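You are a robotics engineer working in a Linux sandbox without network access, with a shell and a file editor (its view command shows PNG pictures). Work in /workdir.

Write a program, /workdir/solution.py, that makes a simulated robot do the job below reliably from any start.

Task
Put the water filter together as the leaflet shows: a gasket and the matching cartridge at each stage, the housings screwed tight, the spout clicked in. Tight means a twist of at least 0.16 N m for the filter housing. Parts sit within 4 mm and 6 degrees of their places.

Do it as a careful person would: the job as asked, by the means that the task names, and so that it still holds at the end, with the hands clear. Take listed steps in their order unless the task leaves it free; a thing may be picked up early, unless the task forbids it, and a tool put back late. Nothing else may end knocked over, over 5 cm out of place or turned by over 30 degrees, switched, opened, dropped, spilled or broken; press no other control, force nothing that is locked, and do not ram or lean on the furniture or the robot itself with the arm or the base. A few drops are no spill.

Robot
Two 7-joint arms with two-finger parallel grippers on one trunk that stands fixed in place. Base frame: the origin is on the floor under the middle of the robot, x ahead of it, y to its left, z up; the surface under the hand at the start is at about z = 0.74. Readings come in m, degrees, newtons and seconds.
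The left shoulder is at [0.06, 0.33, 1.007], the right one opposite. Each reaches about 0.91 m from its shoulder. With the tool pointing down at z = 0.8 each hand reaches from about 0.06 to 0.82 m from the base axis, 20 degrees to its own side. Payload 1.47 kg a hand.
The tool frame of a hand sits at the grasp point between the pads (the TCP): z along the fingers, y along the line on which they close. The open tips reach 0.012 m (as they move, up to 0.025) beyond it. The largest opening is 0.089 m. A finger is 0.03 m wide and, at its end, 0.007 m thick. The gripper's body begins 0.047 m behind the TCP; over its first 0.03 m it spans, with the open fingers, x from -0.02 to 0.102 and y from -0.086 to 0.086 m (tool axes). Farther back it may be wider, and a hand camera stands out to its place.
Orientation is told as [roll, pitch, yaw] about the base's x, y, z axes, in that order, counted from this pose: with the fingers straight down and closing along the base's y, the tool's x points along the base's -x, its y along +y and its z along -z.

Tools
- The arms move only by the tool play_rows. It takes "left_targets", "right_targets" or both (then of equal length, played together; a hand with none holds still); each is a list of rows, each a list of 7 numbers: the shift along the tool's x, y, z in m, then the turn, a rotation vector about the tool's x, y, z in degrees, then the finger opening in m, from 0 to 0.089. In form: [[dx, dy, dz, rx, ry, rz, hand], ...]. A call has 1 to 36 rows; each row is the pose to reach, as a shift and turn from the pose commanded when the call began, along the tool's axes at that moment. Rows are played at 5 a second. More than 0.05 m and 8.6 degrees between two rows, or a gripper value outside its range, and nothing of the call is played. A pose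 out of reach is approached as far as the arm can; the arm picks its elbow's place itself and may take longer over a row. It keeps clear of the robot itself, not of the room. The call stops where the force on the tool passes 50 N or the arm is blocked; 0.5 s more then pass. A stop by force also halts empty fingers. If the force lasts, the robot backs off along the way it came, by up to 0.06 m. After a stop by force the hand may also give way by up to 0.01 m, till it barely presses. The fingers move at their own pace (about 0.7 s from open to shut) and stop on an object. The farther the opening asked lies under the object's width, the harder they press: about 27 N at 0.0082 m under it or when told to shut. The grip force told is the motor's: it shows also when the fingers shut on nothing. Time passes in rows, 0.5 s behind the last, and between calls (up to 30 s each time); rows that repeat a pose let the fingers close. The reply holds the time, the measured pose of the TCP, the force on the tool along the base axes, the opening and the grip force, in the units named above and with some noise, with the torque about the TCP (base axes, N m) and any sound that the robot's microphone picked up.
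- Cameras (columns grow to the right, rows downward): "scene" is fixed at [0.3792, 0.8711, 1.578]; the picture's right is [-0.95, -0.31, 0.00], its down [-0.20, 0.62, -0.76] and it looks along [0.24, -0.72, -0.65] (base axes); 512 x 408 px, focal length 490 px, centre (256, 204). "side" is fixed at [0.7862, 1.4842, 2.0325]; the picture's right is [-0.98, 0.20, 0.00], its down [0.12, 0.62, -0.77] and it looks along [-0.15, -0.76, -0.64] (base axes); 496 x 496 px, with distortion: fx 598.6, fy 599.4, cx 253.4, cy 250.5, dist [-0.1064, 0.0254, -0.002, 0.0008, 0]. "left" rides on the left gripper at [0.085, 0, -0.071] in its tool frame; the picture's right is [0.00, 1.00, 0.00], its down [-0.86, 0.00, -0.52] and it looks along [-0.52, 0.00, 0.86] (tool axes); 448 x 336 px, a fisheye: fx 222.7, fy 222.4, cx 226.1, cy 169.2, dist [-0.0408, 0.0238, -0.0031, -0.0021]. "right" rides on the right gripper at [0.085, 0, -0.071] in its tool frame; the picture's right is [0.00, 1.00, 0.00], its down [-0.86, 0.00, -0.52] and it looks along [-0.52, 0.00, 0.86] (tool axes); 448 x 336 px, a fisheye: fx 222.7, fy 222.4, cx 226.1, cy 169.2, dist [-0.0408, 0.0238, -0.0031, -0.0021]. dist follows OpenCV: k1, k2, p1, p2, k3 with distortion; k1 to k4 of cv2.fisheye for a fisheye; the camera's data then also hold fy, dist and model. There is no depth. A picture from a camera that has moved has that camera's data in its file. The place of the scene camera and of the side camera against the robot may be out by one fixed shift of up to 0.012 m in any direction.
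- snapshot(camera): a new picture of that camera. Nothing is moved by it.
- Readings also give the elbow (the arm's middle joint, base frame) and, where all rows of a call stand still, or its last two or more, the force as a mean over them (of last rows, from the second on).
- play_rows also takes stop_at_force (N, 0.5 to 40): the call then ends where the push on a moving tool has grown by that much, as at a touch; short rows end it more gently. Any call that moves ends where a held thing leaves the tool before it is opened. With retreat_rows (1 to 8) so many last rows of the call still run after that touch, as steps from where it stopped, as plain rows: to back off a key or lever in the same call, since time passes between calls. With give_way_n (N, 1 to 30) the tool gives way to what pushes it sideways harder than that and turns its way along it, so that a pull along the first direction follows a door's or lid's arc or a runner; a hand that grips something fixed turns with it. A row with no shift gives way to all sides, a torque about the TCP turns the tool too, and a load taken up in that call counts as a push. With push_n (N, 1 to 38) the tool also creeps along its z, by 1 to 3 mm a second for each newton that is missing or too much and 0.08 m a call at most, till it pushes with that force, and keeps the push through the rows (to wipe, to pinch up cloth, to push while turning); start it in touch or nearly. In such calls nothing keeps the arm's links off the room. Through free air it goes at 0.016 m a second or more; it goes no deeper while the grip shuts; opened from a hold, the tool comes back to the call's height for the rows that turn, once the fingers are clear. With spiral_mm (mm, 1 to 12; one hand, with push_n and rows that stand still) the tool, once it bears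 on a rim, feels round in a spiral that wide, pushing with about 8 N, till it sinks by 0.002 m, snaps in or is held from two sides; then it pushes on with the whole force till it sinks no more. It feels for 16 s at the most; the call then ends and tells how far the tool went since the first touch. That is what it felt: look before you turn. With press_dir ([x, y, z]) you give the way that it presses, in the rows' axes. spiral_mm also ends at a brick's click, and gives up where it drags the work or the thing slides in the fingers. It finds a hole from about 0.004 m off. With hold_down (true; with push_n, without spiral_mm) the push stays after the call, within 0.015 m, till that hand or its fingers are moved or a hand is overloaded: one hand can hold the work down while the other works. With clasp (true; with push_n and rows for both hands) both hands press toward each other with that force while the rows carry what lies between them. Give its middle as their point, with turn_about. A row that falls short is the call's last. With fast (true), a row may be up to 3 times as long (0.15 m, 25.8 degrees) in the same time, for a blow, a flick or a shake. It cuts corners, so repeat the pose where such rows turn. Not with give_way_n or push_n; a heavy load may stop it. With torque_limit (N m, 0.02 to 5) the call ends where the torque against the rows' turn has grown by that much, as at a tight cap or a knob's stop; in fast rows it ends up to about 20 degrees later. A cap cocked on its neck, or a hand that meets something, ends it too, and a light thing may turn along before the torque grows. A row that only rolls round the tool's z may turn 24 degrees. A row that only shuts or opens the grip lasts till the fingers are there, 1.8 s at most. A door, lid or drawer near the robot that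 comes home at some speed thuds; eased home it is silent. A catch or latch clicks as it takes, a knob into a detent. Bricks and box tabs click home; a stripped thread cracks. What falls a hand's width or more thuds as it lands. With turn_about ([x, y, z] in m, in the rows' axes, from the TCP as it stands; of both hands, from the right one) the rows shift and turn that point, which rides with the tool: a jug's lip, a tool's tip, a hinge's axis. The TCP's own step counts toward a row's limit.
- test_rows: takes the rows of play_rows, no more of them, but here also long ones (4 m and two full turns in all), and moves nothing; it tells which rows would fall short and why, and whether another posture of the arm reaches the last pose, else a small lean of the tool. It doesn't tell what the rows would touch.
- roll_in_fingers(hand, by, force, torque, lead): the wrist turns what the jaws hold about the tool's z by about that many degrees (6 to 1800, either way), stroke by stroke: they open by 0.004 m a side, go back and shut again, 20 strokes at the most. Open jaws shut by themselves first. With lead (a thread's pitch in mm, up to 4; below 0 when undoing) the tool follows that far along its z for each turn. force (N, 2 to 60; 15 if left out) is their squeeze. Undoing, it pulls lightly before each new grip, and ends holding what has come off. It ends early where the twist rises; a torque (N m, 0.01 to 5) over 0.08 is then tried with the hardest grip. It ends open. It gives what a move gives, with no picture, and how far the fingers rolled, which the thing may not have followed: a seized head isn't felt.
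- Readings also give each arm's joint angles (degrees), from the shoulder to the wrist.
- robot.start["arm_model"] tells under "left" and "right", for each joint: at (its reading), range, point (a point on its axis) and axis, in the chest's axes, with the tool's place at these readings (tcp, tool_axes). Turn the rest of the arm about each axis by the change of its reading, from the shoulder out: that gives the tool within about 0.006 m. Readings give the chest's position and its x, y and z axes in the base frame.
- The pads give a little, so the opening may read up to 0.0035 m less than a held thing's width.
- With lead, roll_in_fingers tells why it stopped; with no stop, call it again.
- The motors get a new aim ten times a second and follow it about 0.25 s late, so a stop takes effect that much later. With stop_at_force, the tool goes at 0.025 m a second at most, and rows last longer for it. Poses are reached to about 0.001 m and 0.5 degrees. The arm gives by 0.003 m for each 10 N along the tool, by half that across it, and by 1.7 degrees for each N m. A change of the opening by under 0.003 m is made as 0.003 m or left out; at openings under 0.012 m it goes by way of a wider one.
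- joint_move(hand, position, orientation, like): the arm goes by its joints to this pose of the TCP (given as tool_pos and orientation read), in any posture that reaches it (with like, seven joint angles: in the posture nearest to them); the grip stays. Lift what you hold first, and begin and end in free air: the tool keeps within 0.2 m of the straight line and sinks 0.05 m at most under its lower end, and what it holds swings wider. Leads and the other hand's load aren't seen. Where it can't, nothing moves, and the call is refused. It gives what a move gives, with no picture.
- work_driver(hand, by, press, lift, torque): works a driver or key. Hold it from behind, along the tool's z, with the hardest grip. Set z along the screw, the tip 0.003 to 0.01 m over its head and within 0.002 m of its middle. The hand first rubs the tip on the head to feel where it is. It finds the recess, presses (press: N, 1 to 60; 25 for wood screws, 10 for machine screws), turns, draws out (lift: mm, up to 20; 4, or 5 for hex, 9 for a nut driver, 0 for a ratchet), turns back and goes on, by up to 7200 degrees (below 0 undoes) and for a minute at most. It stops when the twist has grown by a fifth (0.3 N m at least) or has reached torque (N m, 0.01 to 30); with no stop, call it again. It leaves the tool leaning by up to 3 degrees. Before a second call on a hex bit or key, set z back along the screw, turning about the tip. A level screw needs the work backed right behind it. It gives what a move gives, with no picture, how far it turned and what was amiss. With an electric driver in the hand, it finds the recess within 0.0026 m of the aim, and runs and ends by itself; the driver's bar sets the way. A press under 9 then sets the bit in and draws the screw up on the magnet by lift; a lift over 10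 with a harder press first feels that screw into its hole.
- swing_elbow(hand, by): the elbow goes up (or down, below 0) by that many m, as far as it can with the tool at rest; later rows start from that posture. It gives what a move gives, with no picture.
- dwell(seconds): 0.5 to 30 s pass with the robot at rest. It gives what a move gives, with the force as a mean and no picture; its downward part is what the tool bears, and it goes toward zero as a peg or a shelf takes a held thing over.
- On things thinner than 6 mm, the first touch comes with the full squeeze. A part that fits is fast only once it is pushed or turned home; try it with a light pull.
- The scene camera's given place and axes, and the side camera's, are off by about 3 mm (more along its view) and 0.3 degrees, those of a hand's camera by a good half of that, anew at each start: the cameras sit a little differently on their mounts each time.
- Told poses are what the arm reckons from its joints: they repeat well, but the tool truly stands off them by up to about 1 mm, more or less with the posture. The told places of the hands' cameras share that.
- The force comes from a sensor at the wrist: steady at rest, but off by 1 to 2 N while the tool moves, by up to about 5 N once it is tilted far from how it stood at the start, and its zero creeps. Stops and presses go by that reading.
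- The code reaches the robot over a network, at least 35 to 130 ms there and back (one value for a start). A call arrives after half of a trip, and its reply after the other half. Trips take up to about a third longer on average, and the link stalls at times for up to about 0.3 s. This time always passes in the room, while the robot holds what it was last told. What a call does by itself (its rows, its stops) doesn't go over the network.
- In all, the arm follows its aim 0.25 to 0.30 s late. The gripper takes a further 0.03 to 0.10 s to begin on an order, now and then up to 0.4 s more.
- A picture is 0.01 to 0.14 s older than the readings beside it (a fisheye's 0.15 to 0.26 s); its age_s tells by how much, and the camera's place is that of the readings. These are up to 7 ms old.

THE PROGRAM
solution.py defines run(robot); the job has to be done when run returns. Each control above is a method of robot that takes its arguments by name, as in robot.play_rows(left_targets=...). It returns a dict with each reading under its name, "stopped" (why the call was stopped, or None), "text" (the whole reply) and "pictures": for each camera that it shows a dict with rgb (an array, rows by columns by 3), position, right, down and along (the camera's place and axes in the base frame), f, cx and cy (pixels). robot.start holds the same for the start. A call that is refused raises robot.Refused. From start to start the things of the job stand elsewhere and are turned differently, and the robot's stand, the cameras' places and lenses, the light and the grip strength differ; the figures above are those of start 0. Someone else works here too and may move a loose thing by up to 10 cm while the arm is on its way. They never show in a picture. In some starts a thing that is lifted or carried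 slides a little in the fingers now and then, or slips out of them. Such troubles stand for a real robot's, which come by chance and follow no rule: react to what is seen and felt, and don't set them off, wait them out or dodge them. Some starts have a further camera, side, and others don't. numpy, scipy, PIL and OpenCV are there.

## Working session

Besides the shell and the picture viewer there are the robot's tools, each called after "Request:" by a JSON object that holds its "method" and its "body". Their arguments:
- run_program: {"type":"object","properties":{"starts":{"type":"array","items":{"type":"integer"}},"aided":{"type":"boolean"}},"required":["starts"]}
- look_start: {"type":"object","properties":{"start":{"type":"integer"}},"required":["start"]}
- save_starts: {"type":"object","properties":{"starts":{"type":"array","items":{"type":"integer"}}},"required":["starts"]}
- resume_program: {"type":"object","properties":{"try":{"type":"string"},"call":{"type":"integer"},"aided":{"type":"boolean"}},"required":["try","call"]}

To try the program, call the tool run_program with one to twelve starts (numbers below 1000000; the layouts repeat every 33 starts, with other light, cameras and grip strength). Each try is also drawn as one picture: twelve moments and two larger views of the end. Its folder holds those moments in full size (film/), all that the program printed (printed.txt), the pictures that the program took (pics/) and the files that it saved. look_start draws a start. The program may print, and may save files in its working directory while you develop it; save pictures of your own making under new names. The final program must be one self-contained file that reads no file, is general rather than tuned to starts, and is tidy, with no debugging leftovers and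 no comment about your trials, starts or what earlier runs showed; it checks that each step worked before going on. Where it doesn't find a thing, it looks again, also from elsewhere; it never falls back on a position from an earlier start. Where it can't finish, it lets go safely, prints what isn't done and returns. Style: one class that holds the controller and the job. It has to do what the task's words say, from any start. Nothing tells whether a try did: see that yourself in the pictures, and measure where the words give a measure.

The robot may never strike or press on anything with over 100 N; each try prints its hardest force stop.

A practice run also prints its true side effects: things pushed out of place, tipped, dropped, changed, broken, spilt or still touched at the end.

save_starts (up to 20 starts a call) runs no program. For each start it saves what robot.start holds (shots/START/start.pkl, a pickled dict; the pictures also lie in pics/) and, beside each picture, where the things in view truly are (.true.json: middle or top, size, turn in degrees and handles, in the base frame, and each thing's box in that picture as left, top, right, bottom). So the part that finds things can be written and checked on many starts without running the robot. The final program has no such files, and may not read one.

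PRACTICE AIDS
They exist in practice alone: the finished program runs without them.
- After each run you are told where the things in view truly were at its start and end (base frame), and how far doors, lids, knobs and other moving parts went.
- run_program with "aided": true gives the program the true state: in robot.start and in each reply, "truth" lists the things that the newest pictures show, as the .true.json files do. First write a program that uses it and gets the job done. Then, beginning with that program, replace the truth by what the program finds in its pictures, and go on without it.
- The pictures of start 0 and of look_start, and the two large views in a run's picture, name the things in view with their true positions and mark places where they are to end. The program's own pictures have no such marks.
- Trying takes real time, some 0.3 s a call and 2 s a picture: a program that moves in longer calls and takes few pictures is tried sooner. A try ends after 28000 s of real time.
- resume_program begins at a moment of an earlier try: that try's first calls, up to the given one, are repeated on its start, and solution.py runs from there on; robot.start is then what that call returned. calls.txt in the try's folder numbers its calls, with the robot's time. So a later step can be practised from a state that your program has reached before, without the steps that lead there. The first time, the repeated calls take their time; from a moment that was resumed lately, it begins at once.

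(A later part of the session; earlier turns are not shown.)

View /workdir/view/scene_a.png

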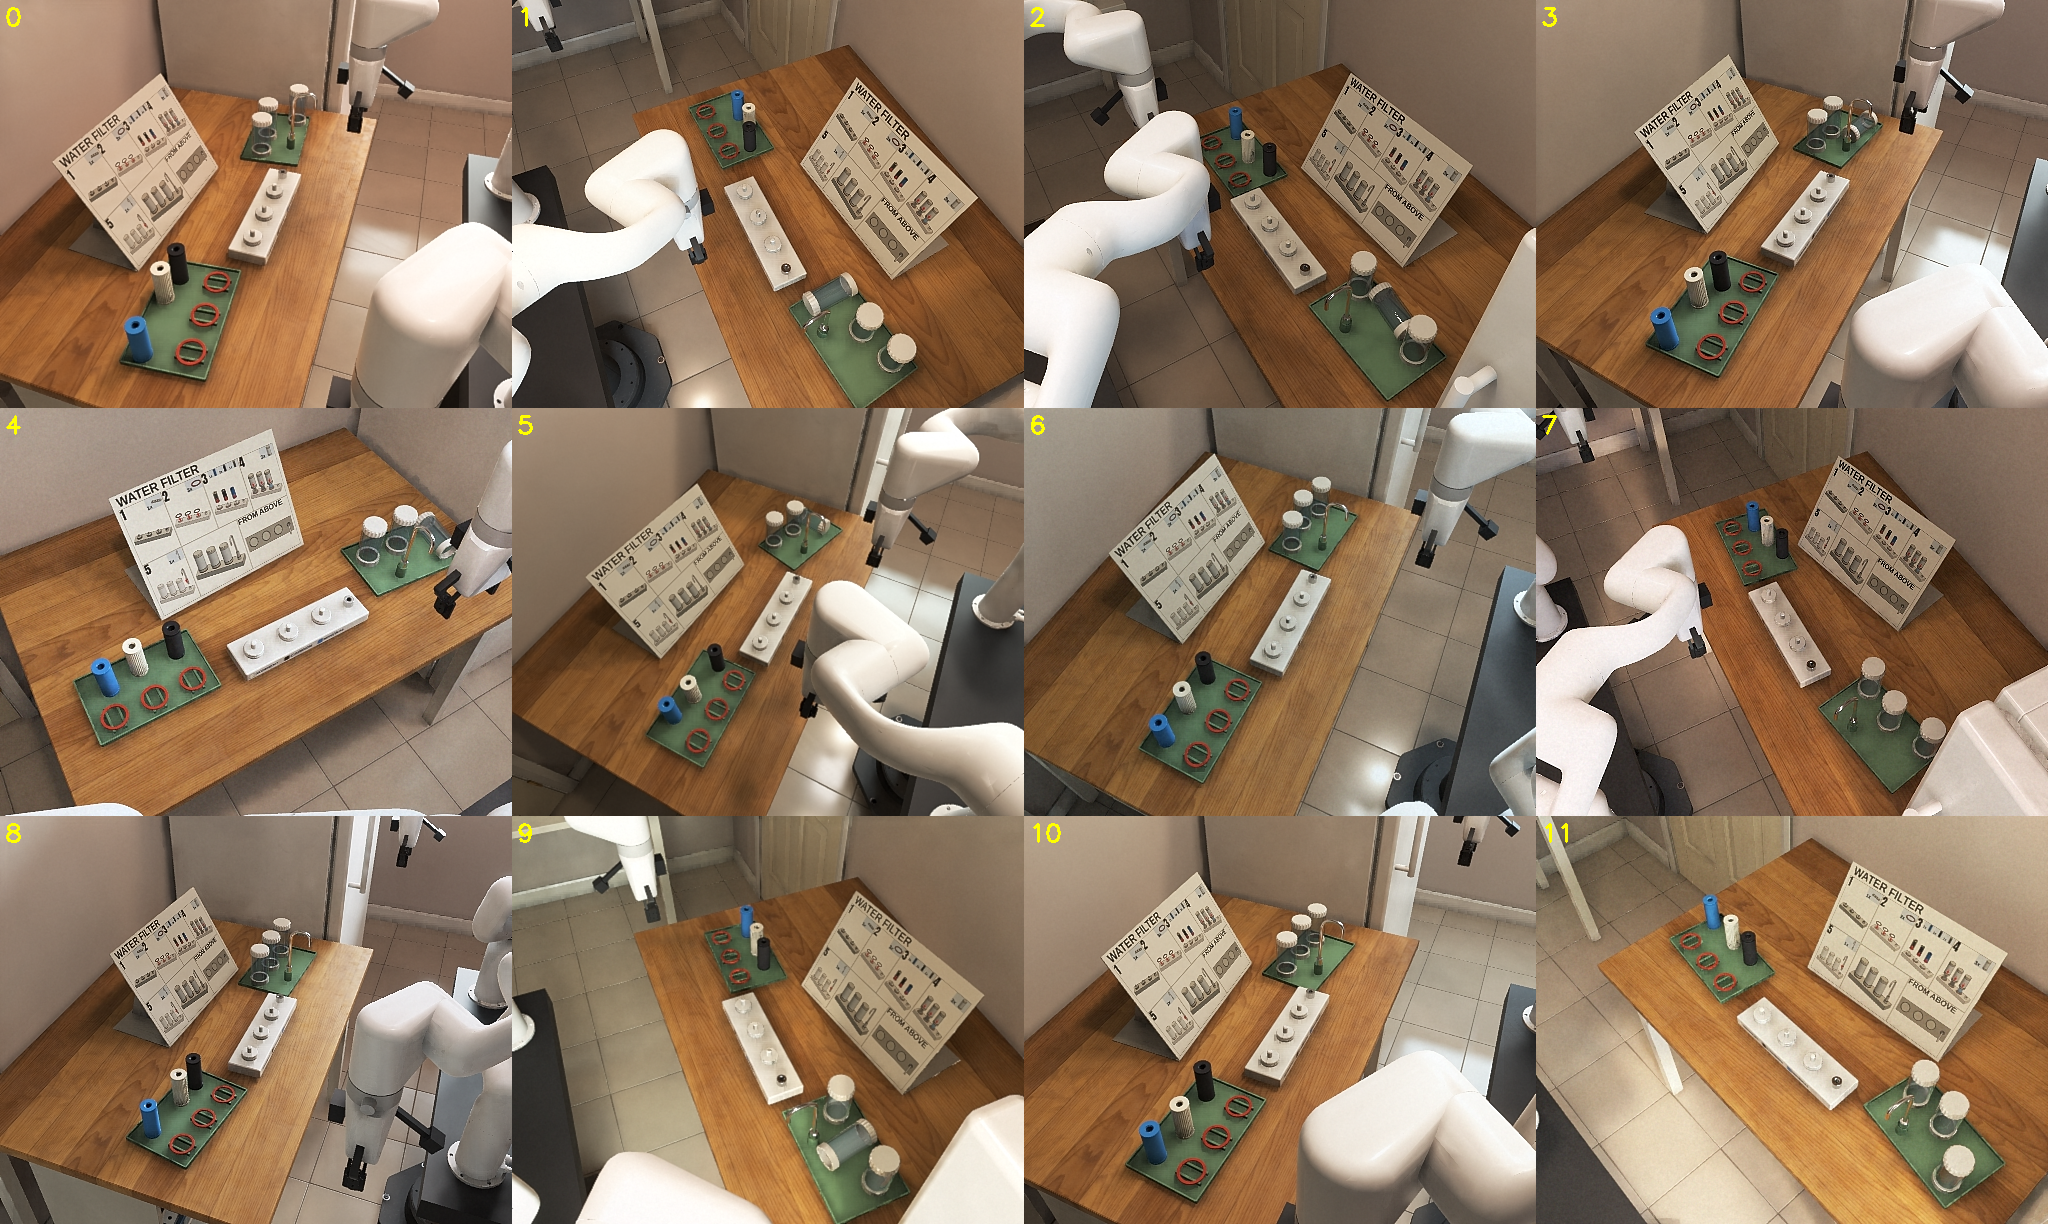

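```bash
cd /workdir; cat > dev/common.py <<'E'
import pickle,json,glob
def load(i): return pickle.load(open(f'/workdir/shots/{i}/start.pkl','rb'))
def truth(i):
    th={}
    for f in glob.glob(f'/workdir/shots/{i}/pics/*.true.json'):
        for t in json.load(open(f))['things']:
            th[(t['name'],tuple(t['centre']))]=t
    return [th[k] for k in sorted(th)]
E
cd dev; python3 - <<'E'
from common import *
for i in range(33):
    T=truth(i)
    def f(n): return [t for t in T if n in t['name']]
    s=f'{i:2d} base '+' '.join(f"{t['centre'][0]:.3f},{t['centre'][1]:.3f},{t['yaw']:.0f}" for t in f('base'))
    s+=' H '+' '.join(f"({t['centre'][0]:.3f},{t['centre'][1]:.3f}"+(f" LY{t['yaw']:.0f}/{t['tilt']}" if t['tilt']>5 else '')+')' for t in f('housing'))
    s+=' S '+' '.join(f"({t['centre'][0]:.3f},{t['centre'][1]:.3f},{t['yaw']:.0f},{t['tilt']})" for t in f('spout'))
    print(s)
    s='      C '+' '.join(f"{t['name'][0]}({t['centre'][0]:.3f},{t['centre'][1]:.3f}"+(f" LY{t['yaw']:.0f}" if t['tilt']>5 else '')+')' for t in f('cartridge'))
    s+=' G '+' '.join(f"({t['centre'][0]:.3f},{t['centre'][1]:.3f},{t['centre'][2]:.3f})" for t in f('gasket'))+ f" {f('gasket')[0]['yaw']}"
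    print(s, set(t['name'] for t in T)-{'rubber gasket','filter base','filter housing','gooseneck spout','parts tray','carbon cartridge','mineral cartridge','sediment cartridge'} or '')
E
```

```text
 0 base 0.645,-0.012,-90 H (0.689,-0.474) (0.745,-0.277) (0.754,-0.364) S (0.640,-0.332,-84,2)
      C c(0.767,0.243) m(0.756,0.437) s(0.775,0.302) G (0.667,0.410,0.755) (0.675,0.322,0.755) (0.684,0.235,0.755) -85.0 
 1 base 0.645,-0.012,-90 H (0.714,-0.245 LY3/90) (0.743,-0.346) (0.767,-0.431) S (0.628,-0.316,-83,2)
      C c(0.731,0.268) m(0.750,0.397) s(0.759,0.333) G (0.660,0.450,0.755) (0.663,0.362,0.755) (0.666,0.274,0.755) -88.0 
 2 base 0.645,0.088,-90 H (0.735,-0.140) (0.740,-0.331) (0.758,-0.235 LY-96/90) S (0.621,-0.206,-86,2)
      C c(0.756,0.309) m(0.748,0.493) s(0.730,0.384) G (0.664,0.493,0.755) (0.665,0.317,0.755) (0.665,0.405,0.755) -90.0 
 3 base 0.645,0.088,-90 H (0.675,-0.325 LY-100/90) (0.753,-0.286) (0.763,-0.199) S (0.648,-0.231,-96,2)
      C c(0.718,0.367) m(0.731,0.538) s(0.736,0.429) G (0.645,0.510,0.755) (0.652,0.423,0.755) (0.658,0.335,0.755) -86.0 
 4 base 0.645,0.088,-90 H (0.711,-0.371 LY172/90) (0.747,-0.278) (0.753,-0.190) S (0.640,-0.225,-94,2)
      C c(0.744,0.348) m(0.731,0.508) s(0.744,0.436) G (0.660,0.348,0.755) (0.660,0.436,0.755) (0.661,0.524,0.755) -90.0 
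 5 base 0.645,-0.012,-90 H (0.708,-0.434 LY-15/89) (0.757,-0.376) (0.795,-0.295) S (0.655,-0.296,-107,2)
      C c(0.725,0.206) m(0.752,0.380) s(0.736,0.312) G (0.663,0.228,0.755) (0.663,0.316,0.755) (0.663,0.404,0.755) -90.0 
 6 base 0.645,-0.012,-90 H (0.743,-0.440) (0.760,-0.264) (0.769,-0.361) S (0.646,-0.298,-95,2)
      C c(0.766,0.228) m(0.772,0.404) s(0.769,0.316) G (0.682,0.230,0.755) (0.685,0.318,0.755) (0.688,0.406,0.755) -92.0 
 7 base 0.645,-0.012,-90 H (0.750,-0.355) (0.754,-0.256) (0.789,-0.451) S (0.634,-0.332,-79,2)
      C c(0.760,0.254) m(0.730,0.395) s(0.743,0.319) G (0.653,0.238,0.755) (0.659,0.325,0.755) (0.665,0.413,0.755) -94.0 
 8 base  H (0.737,-0.336) (0.744,-0.248) (0.750,-0.160) S (0.637,-0.196,-94,2)
      C c(0.746,0.328) m(0.775,0.502) s(0.755,0.390) G (0.663,0.342,0.755) (0.678,0.429,0.755) (0.692,0.515,0.755) -99.0 
 9 base 0.645,0.038,-90 H (0.714,-0.290 LY-169/90) (0.735,-0.379) (0.735,-0.203) S (0.625,-0.247,-90,2)
      C c(0.764,0.308) m(0.771,0.459) s(0.769,0.371) G (0.683,0.286,0.755) (0.685,0.374,0.755) (0.688,0.462,0.755) -92.0 
10 base  H (0.739,-0.426) (0.757,-0.349) (0.759,-0.251) S (0.645,-0.282,-97,2)
      C c(0.741,0.235) m(0.752,0.411) s(0.732,0.338) G (0.657,0.240,0.755) (0.663,0.328,0.755) (0.668,0.416,0.755) -94.0 
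11 base  H (0.665,-0.395) (0.752,-0.317) (0.767,-0.231) S (0.650,-0.255,-100,2)
      C c(0.755,0.333) m(0.765,0.505) s(0.759,0.408) G (0.654,0.315,0.755) (0.664,0.402,0.755) (0.675,0.489,0.755) -97.0 
12 base 0.645,-0.062,-90 H (0.735,-0.479) (0.735,-0.391) (0.745,-0.293) S (0.625,-0.347,-90,2)
      C c(0.751,0.214) m(0.764,0.383) s(0.732,0.303) G (0.663,0.195,0.755) (0.667,0.282,0.755) (0.670,0.370,0.755) -92.0 
13 base 0.645,-0.012,-90 H (0.692,-0.432 LY175/90) (0.726,-0.231 LY-173/90) (0.737,-0.330) S (0.628,-0.284,-91,2)
      C c(0.747,0.228) m(0.747,0.404) s(0.734,0.283) G (0.663,0.228,0.755) (0.663,0.316,0.755) (0.663,0.404,0.755) -90.0 
14 base  H (0.747,-0.231) (0.756,-0.334) (0.764,-0.421) S (0.642,-0.300,-85,2)
      C c(0.750,0.222) m(0.751,0.398) s(0.735,0.311) G (0.666,0.223,0.755) (0.667,0.311,0.755) (0.667,0.399,0.755) -90.0 
15 base  H (0.747,-0.339) (0.750,-0.251) (0.754,-0.163) S (0.642,-0.203,-92,2)
      C c(0.743,0.397) m(0.726,0.551) s(0.711,0.464) G (0.637,0.498,0.755) (0.662,0.413,0.755) (0.686,0.329,0.755) -74.0 
16 base  H (0.746,-0.196) (0.748,-0.284) (0.751,-0.372) S (0.637,-0.244,-88,2)
      C c(0.755,0.312) m(0.749,0.457) s(0.751,0.369) G (0.665,0.455,0.755) (0.667,0.367,0.755) (0.670,0.279,0.755) -88.0 
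17 base 0.645,-0.112,-90 H (0.741,-0.541) (0.749,-0.453) (0.756,-0.365) S (0.643,-0.400,-95,2)
      C c(0.747,0.128) m(0.732,0.274) s(0.728,0.213) G (0.663,0.128,0.755) (0.663,0.216,0.755) (0.663,0.304,0.755) -90.0 
18 base  H (0.713,-0.513 LY-1/90) (0.747,-0.324) (0.753,-0.412) S (0.640,-0.375,-86,2)
      C c(0.725,0.192) m(0.737,0.352) s(0.749,0.289) G (0.653,0.351,0.755) (0.654,0.263,0.755) (0.656,0.175,0.755) -89.0 
19 base 0.645,0.038,-90 H (0.640,-0.410) (0.738,-0.345) (0.768,-0.249) S (0.642,-0.276,-104,2)
      C c(0.747,0.285) m(0.753,0.461) s(0.734,0.344) G (0.663,0.288,0.755) (0.666,0.376,0.755) (0.669,0.464,0.755) -92.0 
20 base 0.645,-0.012,-90 H (0.739,-0.342) (0.743,-0.248) (0.755,-0.429) S (0.623,-0.318,-80,2)
      C c(0.742,0.211) m(0.741,0.401) s(0.741,0.325) G (0.649,0.246,0.755) (0.658,0.333,0.755) (0.666,0.421,0.755) -96.0 
21 base 0.645,-0.012,-90 H (0.727,-0.258 LY-143/90) (0.735,-0.429) (0.735,-0.341) S (0.625,-0.297,-90,2)
      C c(0.755,0.241) m(0.731,0.382) s(0.745,0.303) G (0.660,0.216,0.755) (0.661,0.304,0.755) (0.662,0.392,0.755) -91.0 
22 base  H (0.647,-0.430) (0.685,-0.356 LY18/90) (0.765,-0.276) S (0.647,-0.286,-107,2)
      C c(0.726,0.297) m(0.747,0.404) s(0.768,0.352) G (0.663,0.228,0.755) (0.663,0.316,0.755) (0.663,0.404,0.755) -90.0 
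23 base 0.645,-0.012,-90 H (0.673,-0.424 LY95/90) (0.738,-0.286) (0.745,-0.374) S (0.632,-0.338,-86,2)
      C c(0.766,0.220) m(0.748,0.399) s(0.755,0.334) G (0.664,0.398,0.755) (0.665,0.310,0.755) (0.667,0.222,0.755) -89.0 
24 base  H (0.742,-0.341) (0.747,-0.429) (0.750,-0.253) S (0.636,-0.288,-95,2)
      C c(0.751,0.262) m(0.791,0.400) s(0.765,0.349) G (0.668,0.276,0.755) (0.682,0.363,0.755) (0.697,0.450,0.755) -100.0 
25 base 0.645,-0.012,-90 H (0.662,-0.451) (0.715,-0.248 LY1/90) (0.743,-0.355) S (0.637,-0.301,-95,2)
      C c(0.755,0.256) m(0.756,0.456) s(0.759,0.320) G (0.659,0.426,0.755) (0.665,0.338,0.755) (0.671,0.251,0.755) -86.0 
26 base 0.645,-0.012,-90 H (0.716,-0.464 LY178/90) (0.754,-0.387) (0.754,-0.299) S (0.644,-0.343,-90,2)
      C c(0.761,0.233) m(0.747,0.430) s(0.767,0.366) G (0.667,0.404,0.755) (0.672,0.316,0.755) (0.677,0.228,0.755) -87.0 
27 base  H (0.721,-0.344 LY155/90) (0.735,-0.429) (0.735,-0.253) S (0.625,-0.297,-90,2)
      C c(0.753,0.224) m(0.726,0.375) s(0.737,0.312) G (0.655,0.249,0.755) (0.661,0.336,0.755) (0.666,0.424,0.755) -94.0 
28 base  H (0.722,-0.262 LY-176/90) (0.740,-0.447 LY174/90) (0.748,-0.355) S (0.632,-0.331,-80,2)
      C c(0.726,0.264) m(0.754,0.415) s(0.730,0.345) G (0.661,0.244,0.755) (0.665,0.332,0.755) (0.670,0.420,0.755) -93.0 
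29 base 0.645,-0.012,-90 H (0.725,-0.441 LY15/90) (0.736,-0.275) (0.740,-0.363) S (0.628,-0.325,-87,2)
      C c(0.768,0.242) m(0.751,0.363) s(0.755,0.309) G (0.665,0.227,0.755) (0.671,0.315,0.755) (0.678,0.402,0.755) -94.0 
30 base 0.645,-0.012,-90 H (0.712,-0.470 LY-13/90) (0.717,-0.290 LY-60/90) (0.744,-0.378) S (0.628,-0.354,-80,2)
      C c(0.746,0.261) m(0.772,0.457) s(0.749,0.349) G (0.662,0.263,0.755) (0.665,0.351,0.755) (0.667,0.439,0.755) -92.0 
31 base  H (0.693,-0.514 LY-32/90) (0.742,-0.344) (0.744,-0.432) S (0.633,-0.391,-88,2)
      C c(0.714,0.141) m(0.751,0.307) s(0.753,0.230) G (0.653,0.138,0.755) (0.660,0.226,0.755) (0.667,0.313,0.755) -95.0 
32 base  H (0.695,-0.417 LY61/90) (0.746,-0.312) (0.757,-0.488) S (0.638,-0.363,-86,2)
      C c(0.743,0.170) m(0.763,0.345) s(0.753,0.258) G (0.660,0.180,0.755) (0.670,0.267,0.755) (0.680,0.355,0.755) -97.0 
```

View /workdir/view/scene_b.png

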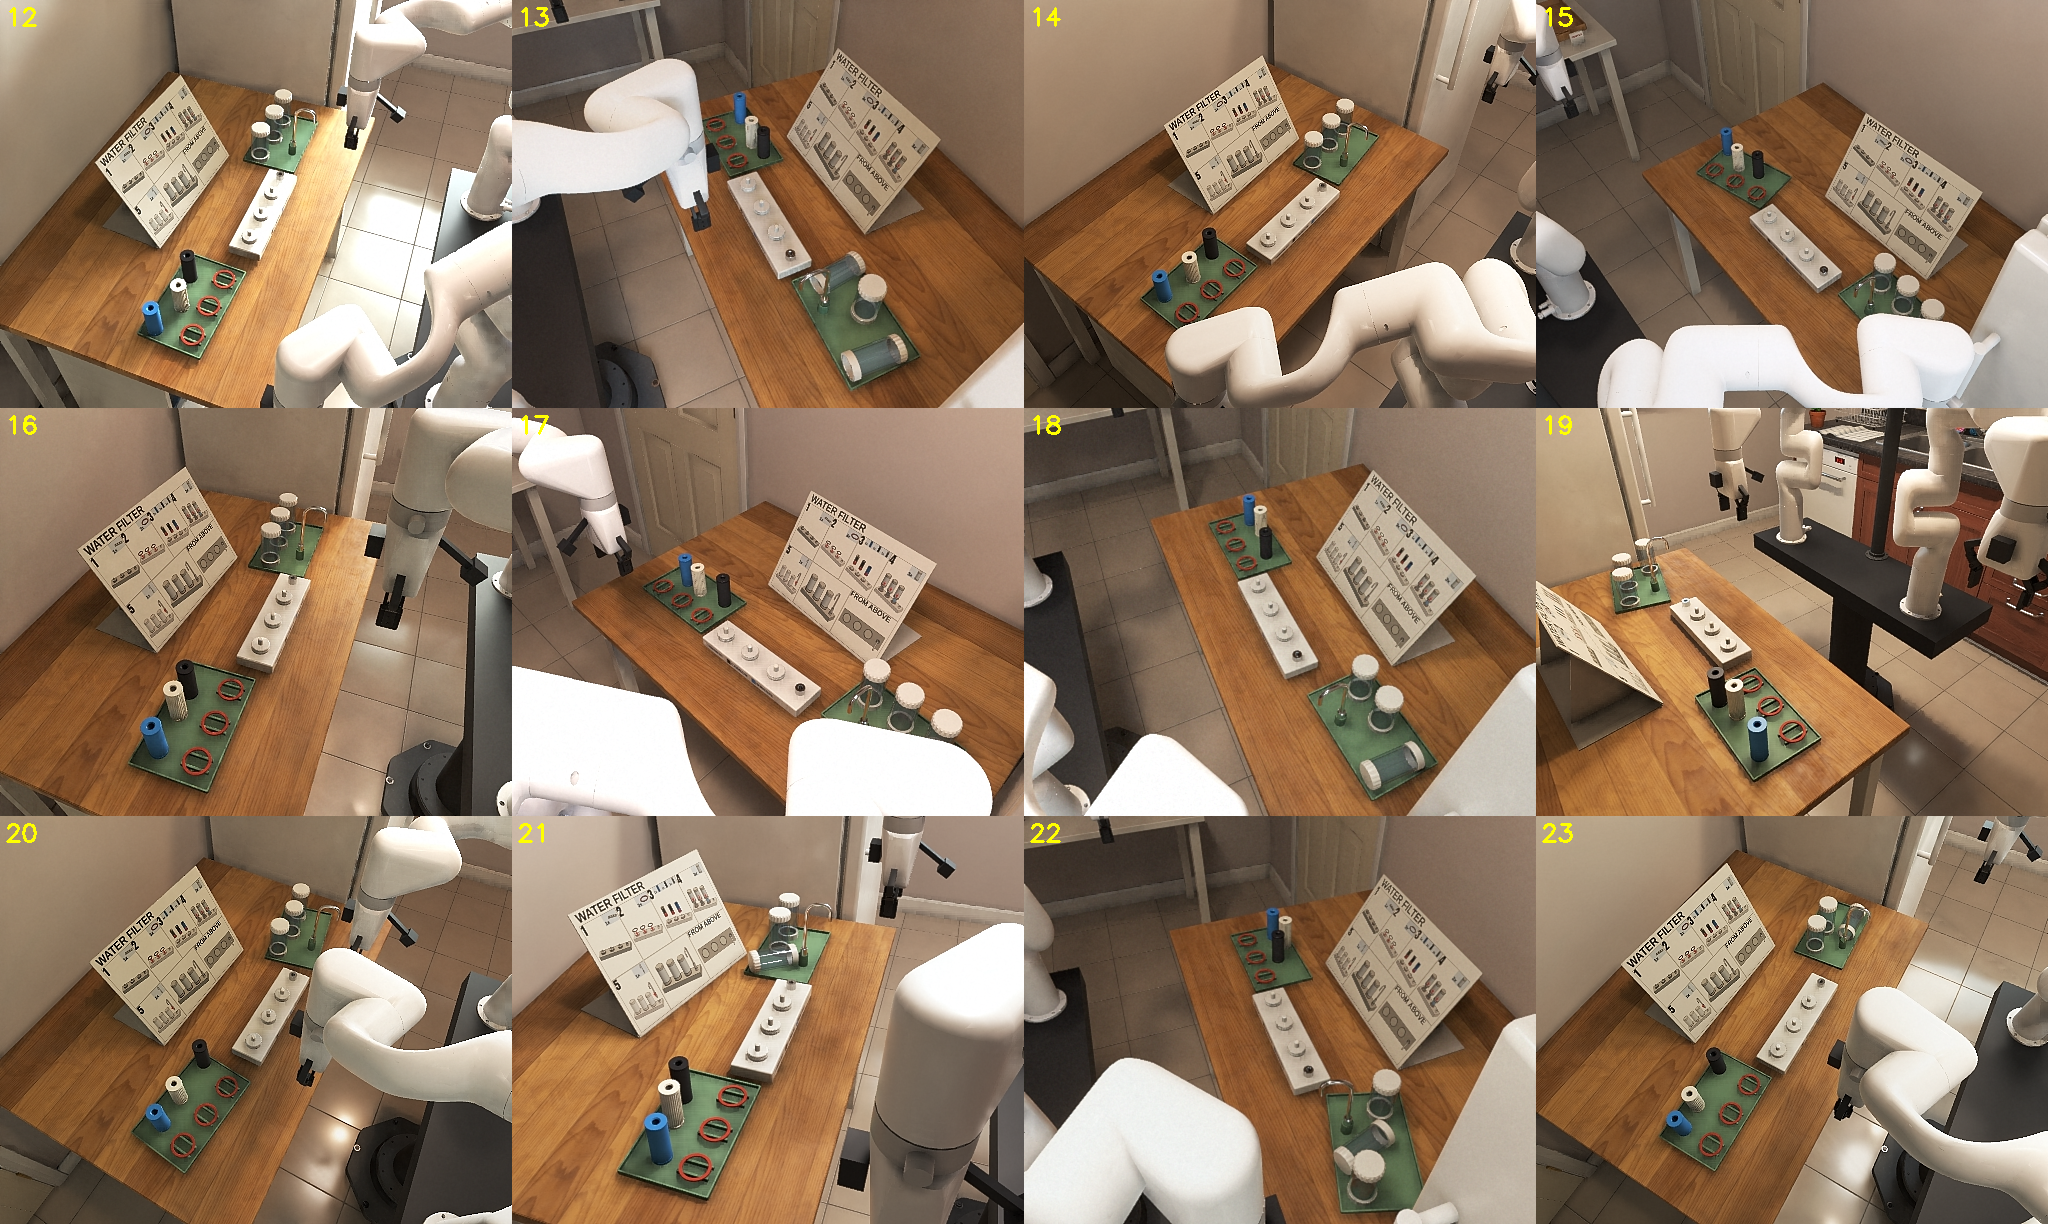

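```bash
cd /workdir; cat > dev/lib0.py <<'E'
import numpy as np, cv2, pickle
from scipy.spatial.transform import Rotation as Rot
R0=np.diag([-1.,1.,-1.])
def rpy2R(o): return Rot.from_euler('xyz',o,degrees=True).as_matrix()@R0
def R2rpy(R): return Rot.from_matrix(R@R0).as_euler('xyz',degrees=True)
class Ctl:
    def __init__(s,robot):
        s.r=robot; s.last=robot.start; s.grip={h:min(0.089,robot.start[h+'_finger_gap']+0.0002) for h in('left','right')}; s.n=0; s.log=[]
    def pose(s,h): return np.array(s.last[h+'_tool_pos']),rpy2R(s.last[h+'_orientation'])
    def take(s,r,tag=''):
        s.last={**s.last,**r}
        return r
    def show(s,h,tag=''):
        r=s.last
        print(tag,h,'t',r['time_s'],'p',r[h+'_tool_pos'],r[h+'_orientation'],'F',r[h+'_wrist_force'],'T',r[h+'_ft_torque'],'gap',r[h+'_finger_gap'],r[h+'_finger_force'],'stop',r['stopped'],'q',r[h+'_joint angles'])
    def rows(s,h,p,R=None,grip=None,step=0.04,astep=8,hold=0):
        p0,Ra=s.pose(h)
        if R is None: R=Ra
        if grip is not None: s.grip[h]=grip
        d=Ra.T@(np.array(p)-p0); rv=Rot.from_matrix(Ra.T@R).as_rotvec(degrees=True)
        n=int(max(1,np.ceil(np.linalg.norm(d)/step),np.ceil(np.linalg.norm(rv)/astep)))
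        rows=[[*(d*k/n),*(rv*k/n),s.grip[h]] for k in range(1,n+1)]
        return [[float(x) for x in r] for r in rows+[rows[-1]]*hold]
    def move(s,h,p,R=None,grip=None,step=0.04,astep=8,hold=0,**kw):
        if R is None: R=s.pose(h)[1]
        while True:
            rows=s.rows(h,p,R,grip,step,astep,hold)
            r=s.take(s.r.play_rows(**{h+'_targets':rows[:36]},**kw))
            if len(rows)<=36 or r['stopped']: return r
    def snap(s,cam,name):
        r=s.r.snapshot(camera=cam); p=r['pictures'][cam]
        pickle.dump({'pic':p,'state':{k:v for k,v in s.last.items() if k not in('pictures','arm_model')},'truth':r.get('truth')},open(name+'.pkl','wb'))
        return p
E
cat > dev/exp1.py <<'E'
def run(robot):
    c=Ctl(robot)
    print(robot.start.get('truth'))
    r=c.move('right',[0.55,-0.05,1.0],rpy2R([0,0,0])); print(r['text']); print(r.keys(), r['pictures'].keys())
    c.snap('right','a0')
    r=c.move('right',[0.70,-0.012,0.97],rpy2R([0,-25,0])); c.show('right')
    c.snap('right','a1')
    r=c.move('right',[0.72,0.06,0.95],rpy2R([0,-25,0])); c.show('right')
    c.snap('right','a2')
    r=c.move('right',[0.72,-0.09,0.95],rpy2R([0,-25,0])); c.show('right')
    c.snap('right','a3')
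    r=c.move('right',[0.645,-0.012,0.90],rpy2R([0,0,0])); c.show('right')
    c.snap('right','a4')
    r=c.move('right',[0.645,-0.10,0.85],rpy2R([0,0,0])); c.show('right')
    c.snap('right','a5')
    r=c.move('right',[0.56,-0.10,0.85],rpy2R([0,0,0])); c.show('right')
    r=c.move('right',[0.56,-0.06,0.79],rpy2R([0,-20,0])); c.show('right')
    c.snap('right','a6')
    r=c.move('right',[0.56,0.04,0.79],rpy2R([0,-20,0])); c.show('right')
    c.snap('right','a7')
    r=c.move('right',[0.55,-0.05,1.0],rpy2R([0,0,0]))
    r=c.move('right',[0.68,-0.36,0.98],rpy2R([0,0,0])); c.show('right')
    c.snap('right','a8')
    r=c.move('right',[0.52,-0.36,0.98],rpy2R([0,0,0])); c.show('right')
    r=c.move('right',[0.54,-0.34,0.87],rpy2R([0,-25,0])); c.show('right')
    c.snap('right','a9')
    r=c.move('left',[0.68,0.32,0.92],rpy2R([0,0,0])); c.show('left')
    c.snap('left','b0')
    r=c.move('left',[0.66,0.32,0.82],rpy2R([0,0,0])); c.show('left')
    c.snap('left','b1')
    r=c.move('left',[0.62,0.32,0.80],rpy2R([0,-20,0])); c.show('left')
    c.snap('left','b2')
    c.snap('scene','s0')
E
cat dev/lib0.py dev/exp1.py > solution.py
```

```text
(no output)
```

Request:
{"method": "run_program", "body": {"starts": [0], "aided": true}}

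```text
start 0: the program ran to its end; ended at 34 s after 30 calls; force stops 0; side effects: none; picture: runs/003_start0/film.png
truly, at the start (base frame, m): rubber gasket middle [0.667, 0.41, 0.755], turned -85.0 degrees; sediment cartridge middle [0.775, 0.302, 0.791], turned 160.0 degrees; rubber gasket middle [0.675, 0.322, 0.755], turned -85.0 degrees; carbon cartridge middle [0.767, 0.243, 0.791], turned -85.0 degrees; rubber gasket middle [0.684, 0.235, 0.755], turned -85.0 degrees; mineral cartridge middle [0.756, 0.437, 0.791], turned -18.0 degrees; filter housing middle [0.745, -0.277, 0.804], turned -84.0 degrees; filter housing middle [0.754, -0.364, 0.804], turned -84.0 degrees; filter housing middle [0.689, -0.474, 0.804], turned -34.0 degrees; gooseneck spout middle [0.64, -0.332, 0.837], turned -84.0 degrees; filter base middle [0.645, -0.012, 0.772], turned -90.0 degrees; parts tray middle [0.724, -0.367, 0.759], turned -84.0 degrees
truly, at the end (base frame, m): rubber gasket middle [0.667, 0.41, 0.755], turned -85.0 degrees; sediment cartridge middle [0.775, 0.302, 0.791], turned 160.0 degrees; rubber gasket middle [0.675, 0.322, 0.755], turned -85.0 degrees; carbon cartridge middle [0.767, 0.243, 0.791], turned -85.0 degrees; rubber gasket middle [0.684, 0.235, 0.755], turned -85.0 degrees; mineral cartridge middle [0.756, 0.437, 0.791], turned -18.0 degrees; filter housing middle [0.745, -0.277, 0.804], turned -84.0 degrees; filter housing middle [0.754, -0.364, 0.804], turned -84.0 degrees; filter housing middle [0.689, -0.474, 0.804], turned -34.0 degrees; gooseneck spout middle [0.64, -0.332, 0.837], turned -84.0 degrees; parts tray middle [0.717, 0.326, 0.746], turned -85.0 degrees; parts tray middle [0.724, -0.367, 0.759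], turned -84.0 degrees; filter base middle [0.645, -0.012, 0.772], turned -90.0 degrees; leaflet middle [0.949, 0.036, 0.873], turned -94.0 degrees
 the tool's z of", 'chest position', 'chest axes', 'truth', 'pictures']) dict_keys([])
 right t 2.9 p [0.6997, -0.0123, 0.9705] [0.0, -24.9, -0.2] F [-0.2, 0.3, 0.3] T [-0.02, 0.0, -0.01] gap 0.0888 0.0 stop None q [28.6, 33.5, 1.1, 77.9, -17.1, 47.9, -141.2]
 right t 4.3 p [0.7194, 0.0598, 0.9487] [0.0, -25.1, 0.2] F [0.2, 0.6, -0.6] T [-0.05, 0.02, -0.03] gap 0.0888 0.1 stop None q [33.2, 49.1, 1.6, 55.5, -18.1, 55.5, -138.5]
 right t 6.8 p [0.7203, -0.0889, 0.9501] [0.1, -25.1, 0.2] F [-0.3, 0.2, -0.2] T [-0.01, -0.03, 0.0] gap 0.0888 0.1 stop None q [21.5, 30.9, 0.8, 86.0, -14.7, 40.5, -148.9]
 right t 9.2 p [0.6453, -0.0125, 0.9001] [-0.1, 0.0, -0.2] F [-0.1, -0.1, -0.1] T [0.03, -0.01, 0.01] gap 0.0888 0.0 stop None q [24.1, 44.0, 7.4, 64.6, -5.5, 71.8, -148.6]
 right t 10.7 p [0.6448, -0.1004, 0.8505] [-0.1, 0.0, -0.3] F [0.0, -0.2, -0.3] T [0.03, 0.0, 0.0] gap 0.0888 0.0 stop None q [17.5, 37.4, 5.4, 83.9, -3.9, 58.9, -156.0]
 right t 12.2 p [0.5594, -0.1001, 0.8495] [0.0, -0.3, 0.3] F [0.0, -0.2, 0.0] T [0.02, 0.01, -0.01] gap 0.0888 0.1 stop None q [18.0, 22.7, 7.5, 107.6, -3.9, 49.7, -153.0]
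 right t 14.3 p [0.561, -0.0604, 0.7903] [0.2, -19.9, -0.3] F [-0.1, 0.2, -0.3] T [-0.02, -0.02, 0.0] gap 0.0888 0.1 stop None q [32.7, 25.6, -3.9, 120.7, -26.2, 18.0, -126.5]
 right t 15.9 p [0.5593, 0.0398, 0.7894] [0.1, -19.8, 0.0] F [0.0, 0.3, -0.3] T [-0.02, 0.0, -0.01] gap 0.0888 0.1 stop None q [41.5, 33.9, -3.3, 106.2, -24.0, 26.3, -120.7]
 right t 22.0 p [0.6796, -0.3586, 0.9809] [0.1, 0.2, 0.2] F [0.0, -0.2, -0.1] T [0.02, 0.0, 0.0] gap 0.0888 0.1 stop None q [-19.9, 32.6, 25.2, 72.8, -13.5, 77.7, -175.5]
 right t 24.7 p [0.5208, -0.36, 0.98] [0.1, 0.0, -0.3] F [0.0, -0.1, -0.2] T [0.02, 0.0, 0.01] gap 0.0888 0.1 stop None q [-100.7, 11.7, 101.4, 116.7, -12.4, 66.1, -173.6]
 right t 27.0 p [0.5398, -0.3411, 0.8688] [-0.1, -25.1, 0.2] F [-0.3, 0.2, -0.3] T [0.0, -0.04, -0.01] gap 0.0888 0.0 stop None q [-93.1, 12.1, 86.9, 143.9, -39.5, 13.2, -152.2]
 left t 30.4 p [0.6804, 0.3186, 0.9195] [0.0, 0.1, -0.1] F [0.1, -0.2, -0.1] T [0.03, 0.01, 0.0] gap 0.0888 0.1 stop None q [13.5, 32.8, -17.0, 80.9, 9.9, 67.8, 175.3]
 left t 31.8 p [0.6592, 0.3212, 0.8209] [-0.1, 0.0, 0.0] F [0.2, -0.4, 0.0] T [0.06, 0.04, 0.01] gap 0.0888 0.0 stop None q [14.3, 35.1, -16.3, 94.4, 11.9, 52.2, 173.4]
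 left t 33.3 p [0.6203, 0.3201, 0.7999] [-0.1, -20.2, 0.1] F [0.0, -0.5, 0.1] T [0.07, 0.01, 0.04] gap 0.0888 0.1 stop None q [22.6, 24.1, -19.4, 125.2, 26.5, 13.0, 161.3]
```

```bash
cd /workdir; ls runs/003_start0 runs/003_start0/*/; head -c 3500 runs/003_start0/printed.txt; cat runs/003_start0/calls.txt | cut -c1-200 | head; cat > dev/up.py <<'E'
import sys,pickle,cv2,numpy as np
out=sys.argv[1]; sc=float(sys.argv[2]); nc=int(sys.argv[3]); ims=[]
for f in sys.argv[4:]:
    if f.endswith('.pkl'): im=pickle.load(open(f,'rb'))['pic']['rgb'][:,:,::-1].copy()
    else: im=cv2.imread(f)
    if im.shape[0]==336: im=im[::-1,::-1].copy()
    im=cv2.resize(im,None,fx=sc,fy=sc,interpolation=cv2.INTER_CUBIC)
    cv2.putText(im,f.split('/')[-1][:-4],(5,20),0,0.6,(0,255,255),2)
    ims.append(im)
H=max(i.shape[0] for i in ims); W=max(i.shape[1] for i in ims)
ims=[cv2.copyMakeBorder(i,0,H-i.shape[0],0,W-i.shape[1],0) for i in ims]
while len(ims)%nc: ims.append(np.zeros_like(ims[0]))
cv2.imwrite(out,np.vstack([np.hstack(ims[k:k+nc]) for k in range(0,len(ims),nc)]))
E
d=runs/003_start0; python3 dev/up.py view/v1.png 2.2 2 $d/a1.pkl $d/a2.pkl $d/a3.pkl $d/a4.pkl;  python3 dev/up.py view/v2.png 2.2 2 $d/a5.pkl $d/a6.pkl $d/a7.pkl $d/a8.pkl; python3 dev/up.py view/v3.png 2.2 2 $d/a9.pkl $d/b0.pkl $d/b1.pkl $d/b2.pkl
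```

```text
runs/003_start0:
a0.pkl
a1.pkl
a2.pkl
a3.pkl
a4.pkl
a5.pkl
a6.pkl
a7.pkl
a8.pkl
a9.pkl
b0.pkl
b1.pkl
b2.pkl
calls.txt
film
film.png
pics
printed.txt
s0.pkl
solution.py

runs/003_start0/film/:
00_0s.png
01_7s.png
02_7s.png
03_12s.png
04_19s.png
05_19s.png
06_25s.png
07_25s.png
08_30s.png
09_34s.png
10_34s.png
11_34s.png

runs/003_start0/pics/:
000_left.json
000_left.png
000_right.json
000_right.png
000_scene.json
000_scene.png
000_side.json
000_side.png
002_right.json
002_right.png
004_right.json
004_right.png
006_right.json
006_right.png
009_right.json
009_right.png
011_right.json
011_right.png
013_right.json
013_right.png
017_right.json
017_right.png
019_right.json
019_right.png
023_right.json
023_right.png
027_right.json
027_right.png
030_left.json
030_left.png
032_left.json
032_left.png
034_left.json
034_left.png
035_scene.json
035_scene.png
[{'name': 'rubber gasket', 'centre': [0.667, 0.41, 0.755], 'size': [0.055, 0.055, 0.004], 'yaw': -85.0, 'tilt': 0, 'foot_top_z': [0.753, 0.757]}, {'name': 'sediment cartridge', 'centre': [0.775, 0.302, 0.791], 'size': [0.035, 0.035, 0.095], 'yaw': 160.0, 'tilt': 0, 'foot_top_z': [0.744, 0.839]}, {'name': 'rubber gasket', 'centre': [0.675, 0.322, 0.755], 'size': [0.055, 0.055, 0.004], 'yaw': -85.0, 'tilt': 0, 'foot_top_z': [0.753, 0.757]}, {'name': 'carbon cartridge', 'centre': [0.767, 0.243, 0.791], 'size': [0.035, 0.035, 0.095], 'yaw': -85.0, 'tilt': 0, 'foot_top_z': [0.744, 0.839]}, {'name': 'rubber gasket', 'centre': [0.684, 0.235, 0.755], 'size': [0.055, 0.055, 0.004], 'yaw': -85.0, 'tilt': 0, 'foot_top_z': [0.753, 0.757]}, {'name': 'mineral cartridge', 'centre': [0.756, 0.437, 0.791], 'size': [0.035, 0.035, 0.095], 'yaw': -18.0, 'tilt': 0, 'foot_top_z': [0.744, 0.839]}, {'name': 'filter housing', 'centre': [0.745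, -0.277, 0.804], 'size': [0.058, 0.058, 0.121], 'yaw': -84.0, 'tilt': 0, 'foot_top_z': [0.744, 0.865]}, {'name': 'filter housing', 'centre': [0.754, -0.364, 0.804], 'size': [0.058, 0.058, 0.121], 'yaw': -84.0, 'tilt': 0, 'foot_top_z': [0.744, 0.865]}, {'name': 'filter housing', 'centre': [0.689, -0.474, 0.804], 'size': [0.058, 0.058, 0.121], 'yaw': -34.0, 'tilt': 0, 'foot_top_z': [0.744, 0.865]}, {'name': 'gooseneck spout', 'centre': [0.64, -0.332, 0.837], 'size': [0.018, 0.074, 0.187], 'yaw': -84.0, 'tilt': 2, 'foot_top_z': [0.743, 0.932]}, {'name': 'filter base', 'centre': [0.645, -0.012, 0.772], 'size': [0.325, 0.09, 0.065], 'yaw': -90.0, 'tilt': 0, 'foot_top_z': [0.74, 0.805]}, {'name': 'parts tray', 'centre': [0.724, -0.367, 0.759], 'size': [0.27, 0.17, 0.038], 'yaw': -84.0, 'tilt': 0, 'foot_top_z': [0.74, 0.778]}]
time_s: 1.3
left_tool_pos: [0.3392, 0.6173, 1.0153]
left_orientation: [0.0, 0.0, 0.0]
left_wrist_force: [0.1, 0.0, 0.3]
left_ft_torque: [0.0, 0.02, 0.01]
left_finger_gap: 0.0888
left_finger_force: 0.0
left_joint angles: [-42.4, -14.9, -3.1, 124.4, -0.9, 70.4, 134.9]
left_elbow: [0.0401, 0.3161, 1.304]
right_tool_pos: [0.5506, -0.0495, 1.0006]
right_orientation: [0.0, 0.1, 0.0]
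right_wrist_force: [0.1, 0.0, 0.2]
right_ft_torque: [0.01, 0.02, 0.01]
right_finger_gap: 0.0888
right_finger_force: 0.0
right_joint angles: [25.3, 17.7, 5.3, 88.8, -1.7, 73.6, -149.1]
right_elbow: [0.184, -0.266, 1.2698]
right joints allow a turn about the tool's z of: [330.0, -30.0]
chest position: [0.0, 0.0001, 1.0071]
chest axes: [[1.0, 0.0001, 0.0], [-0.0001, 1.0, 0.0], [0.0, 0.0, 1.0]]
dict_keys(['stopped', 'text', 'time_s', 'left_tool_pos', 'left_orientation', 'left_wrist_force', 'left_ft_torque', 'left_finger_gap', 'left_finger_force', 'left_joint angles', 'left_elbow', 'right_tool_pos', 'right_orientation', 'right_wrist_force', 'right_ft_torque', 'right_finger_gap', 'right_finger_force', 'right_joint angles', 'right_elbow', "right joints allow a turn about the tool's z of", 'chest position', 'chest axes', 'truth', 'pictures']) dict_keys([])
 right t 2.9 p [0.6997, -0.0123, 0.9705] [0.0, -24.9, -0.2] F [-0.2, 0.3, 0.3] T [-0.02, 0.0, -0.01] gap 0.0888 0.0 stop None q [28.6, 33.5, 1.1, 77.9, -17.1, 47.9, -141.2]
 right t 4.3 p [0.7194, 0.0598, 0.9487] [0.0, -25.1, 0.2] F [0.2, 0.6, -0.6] T [-0.05, 0.02, -0.03] gap 0.0888 0.1 stop None q [33.2, 49.1, 1.6, 55.5, -18.1, 55.5, -138.5]
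 right t 6.8 p [0.7203, -0.0889, 0.9501] [0.1, -25.1, 0.2] F [-0.3, 0.2, -0.2] T [-0.01, -0.03, 0.0] gap 0.0888 0.1 stop None q [21.5, 30.9, 0.8, 86.01 1.3 s play_rows
2 1.4 s snapshot
3 2.9 s play_rows
4 3.0 s snapshot
5 4.3 s play_rows
6 4.4 s snapshot
7 6.8 s play_rows
8 6.9 s snapshot
9 9.2 s play_rows
10 9.3 s snapshot
```

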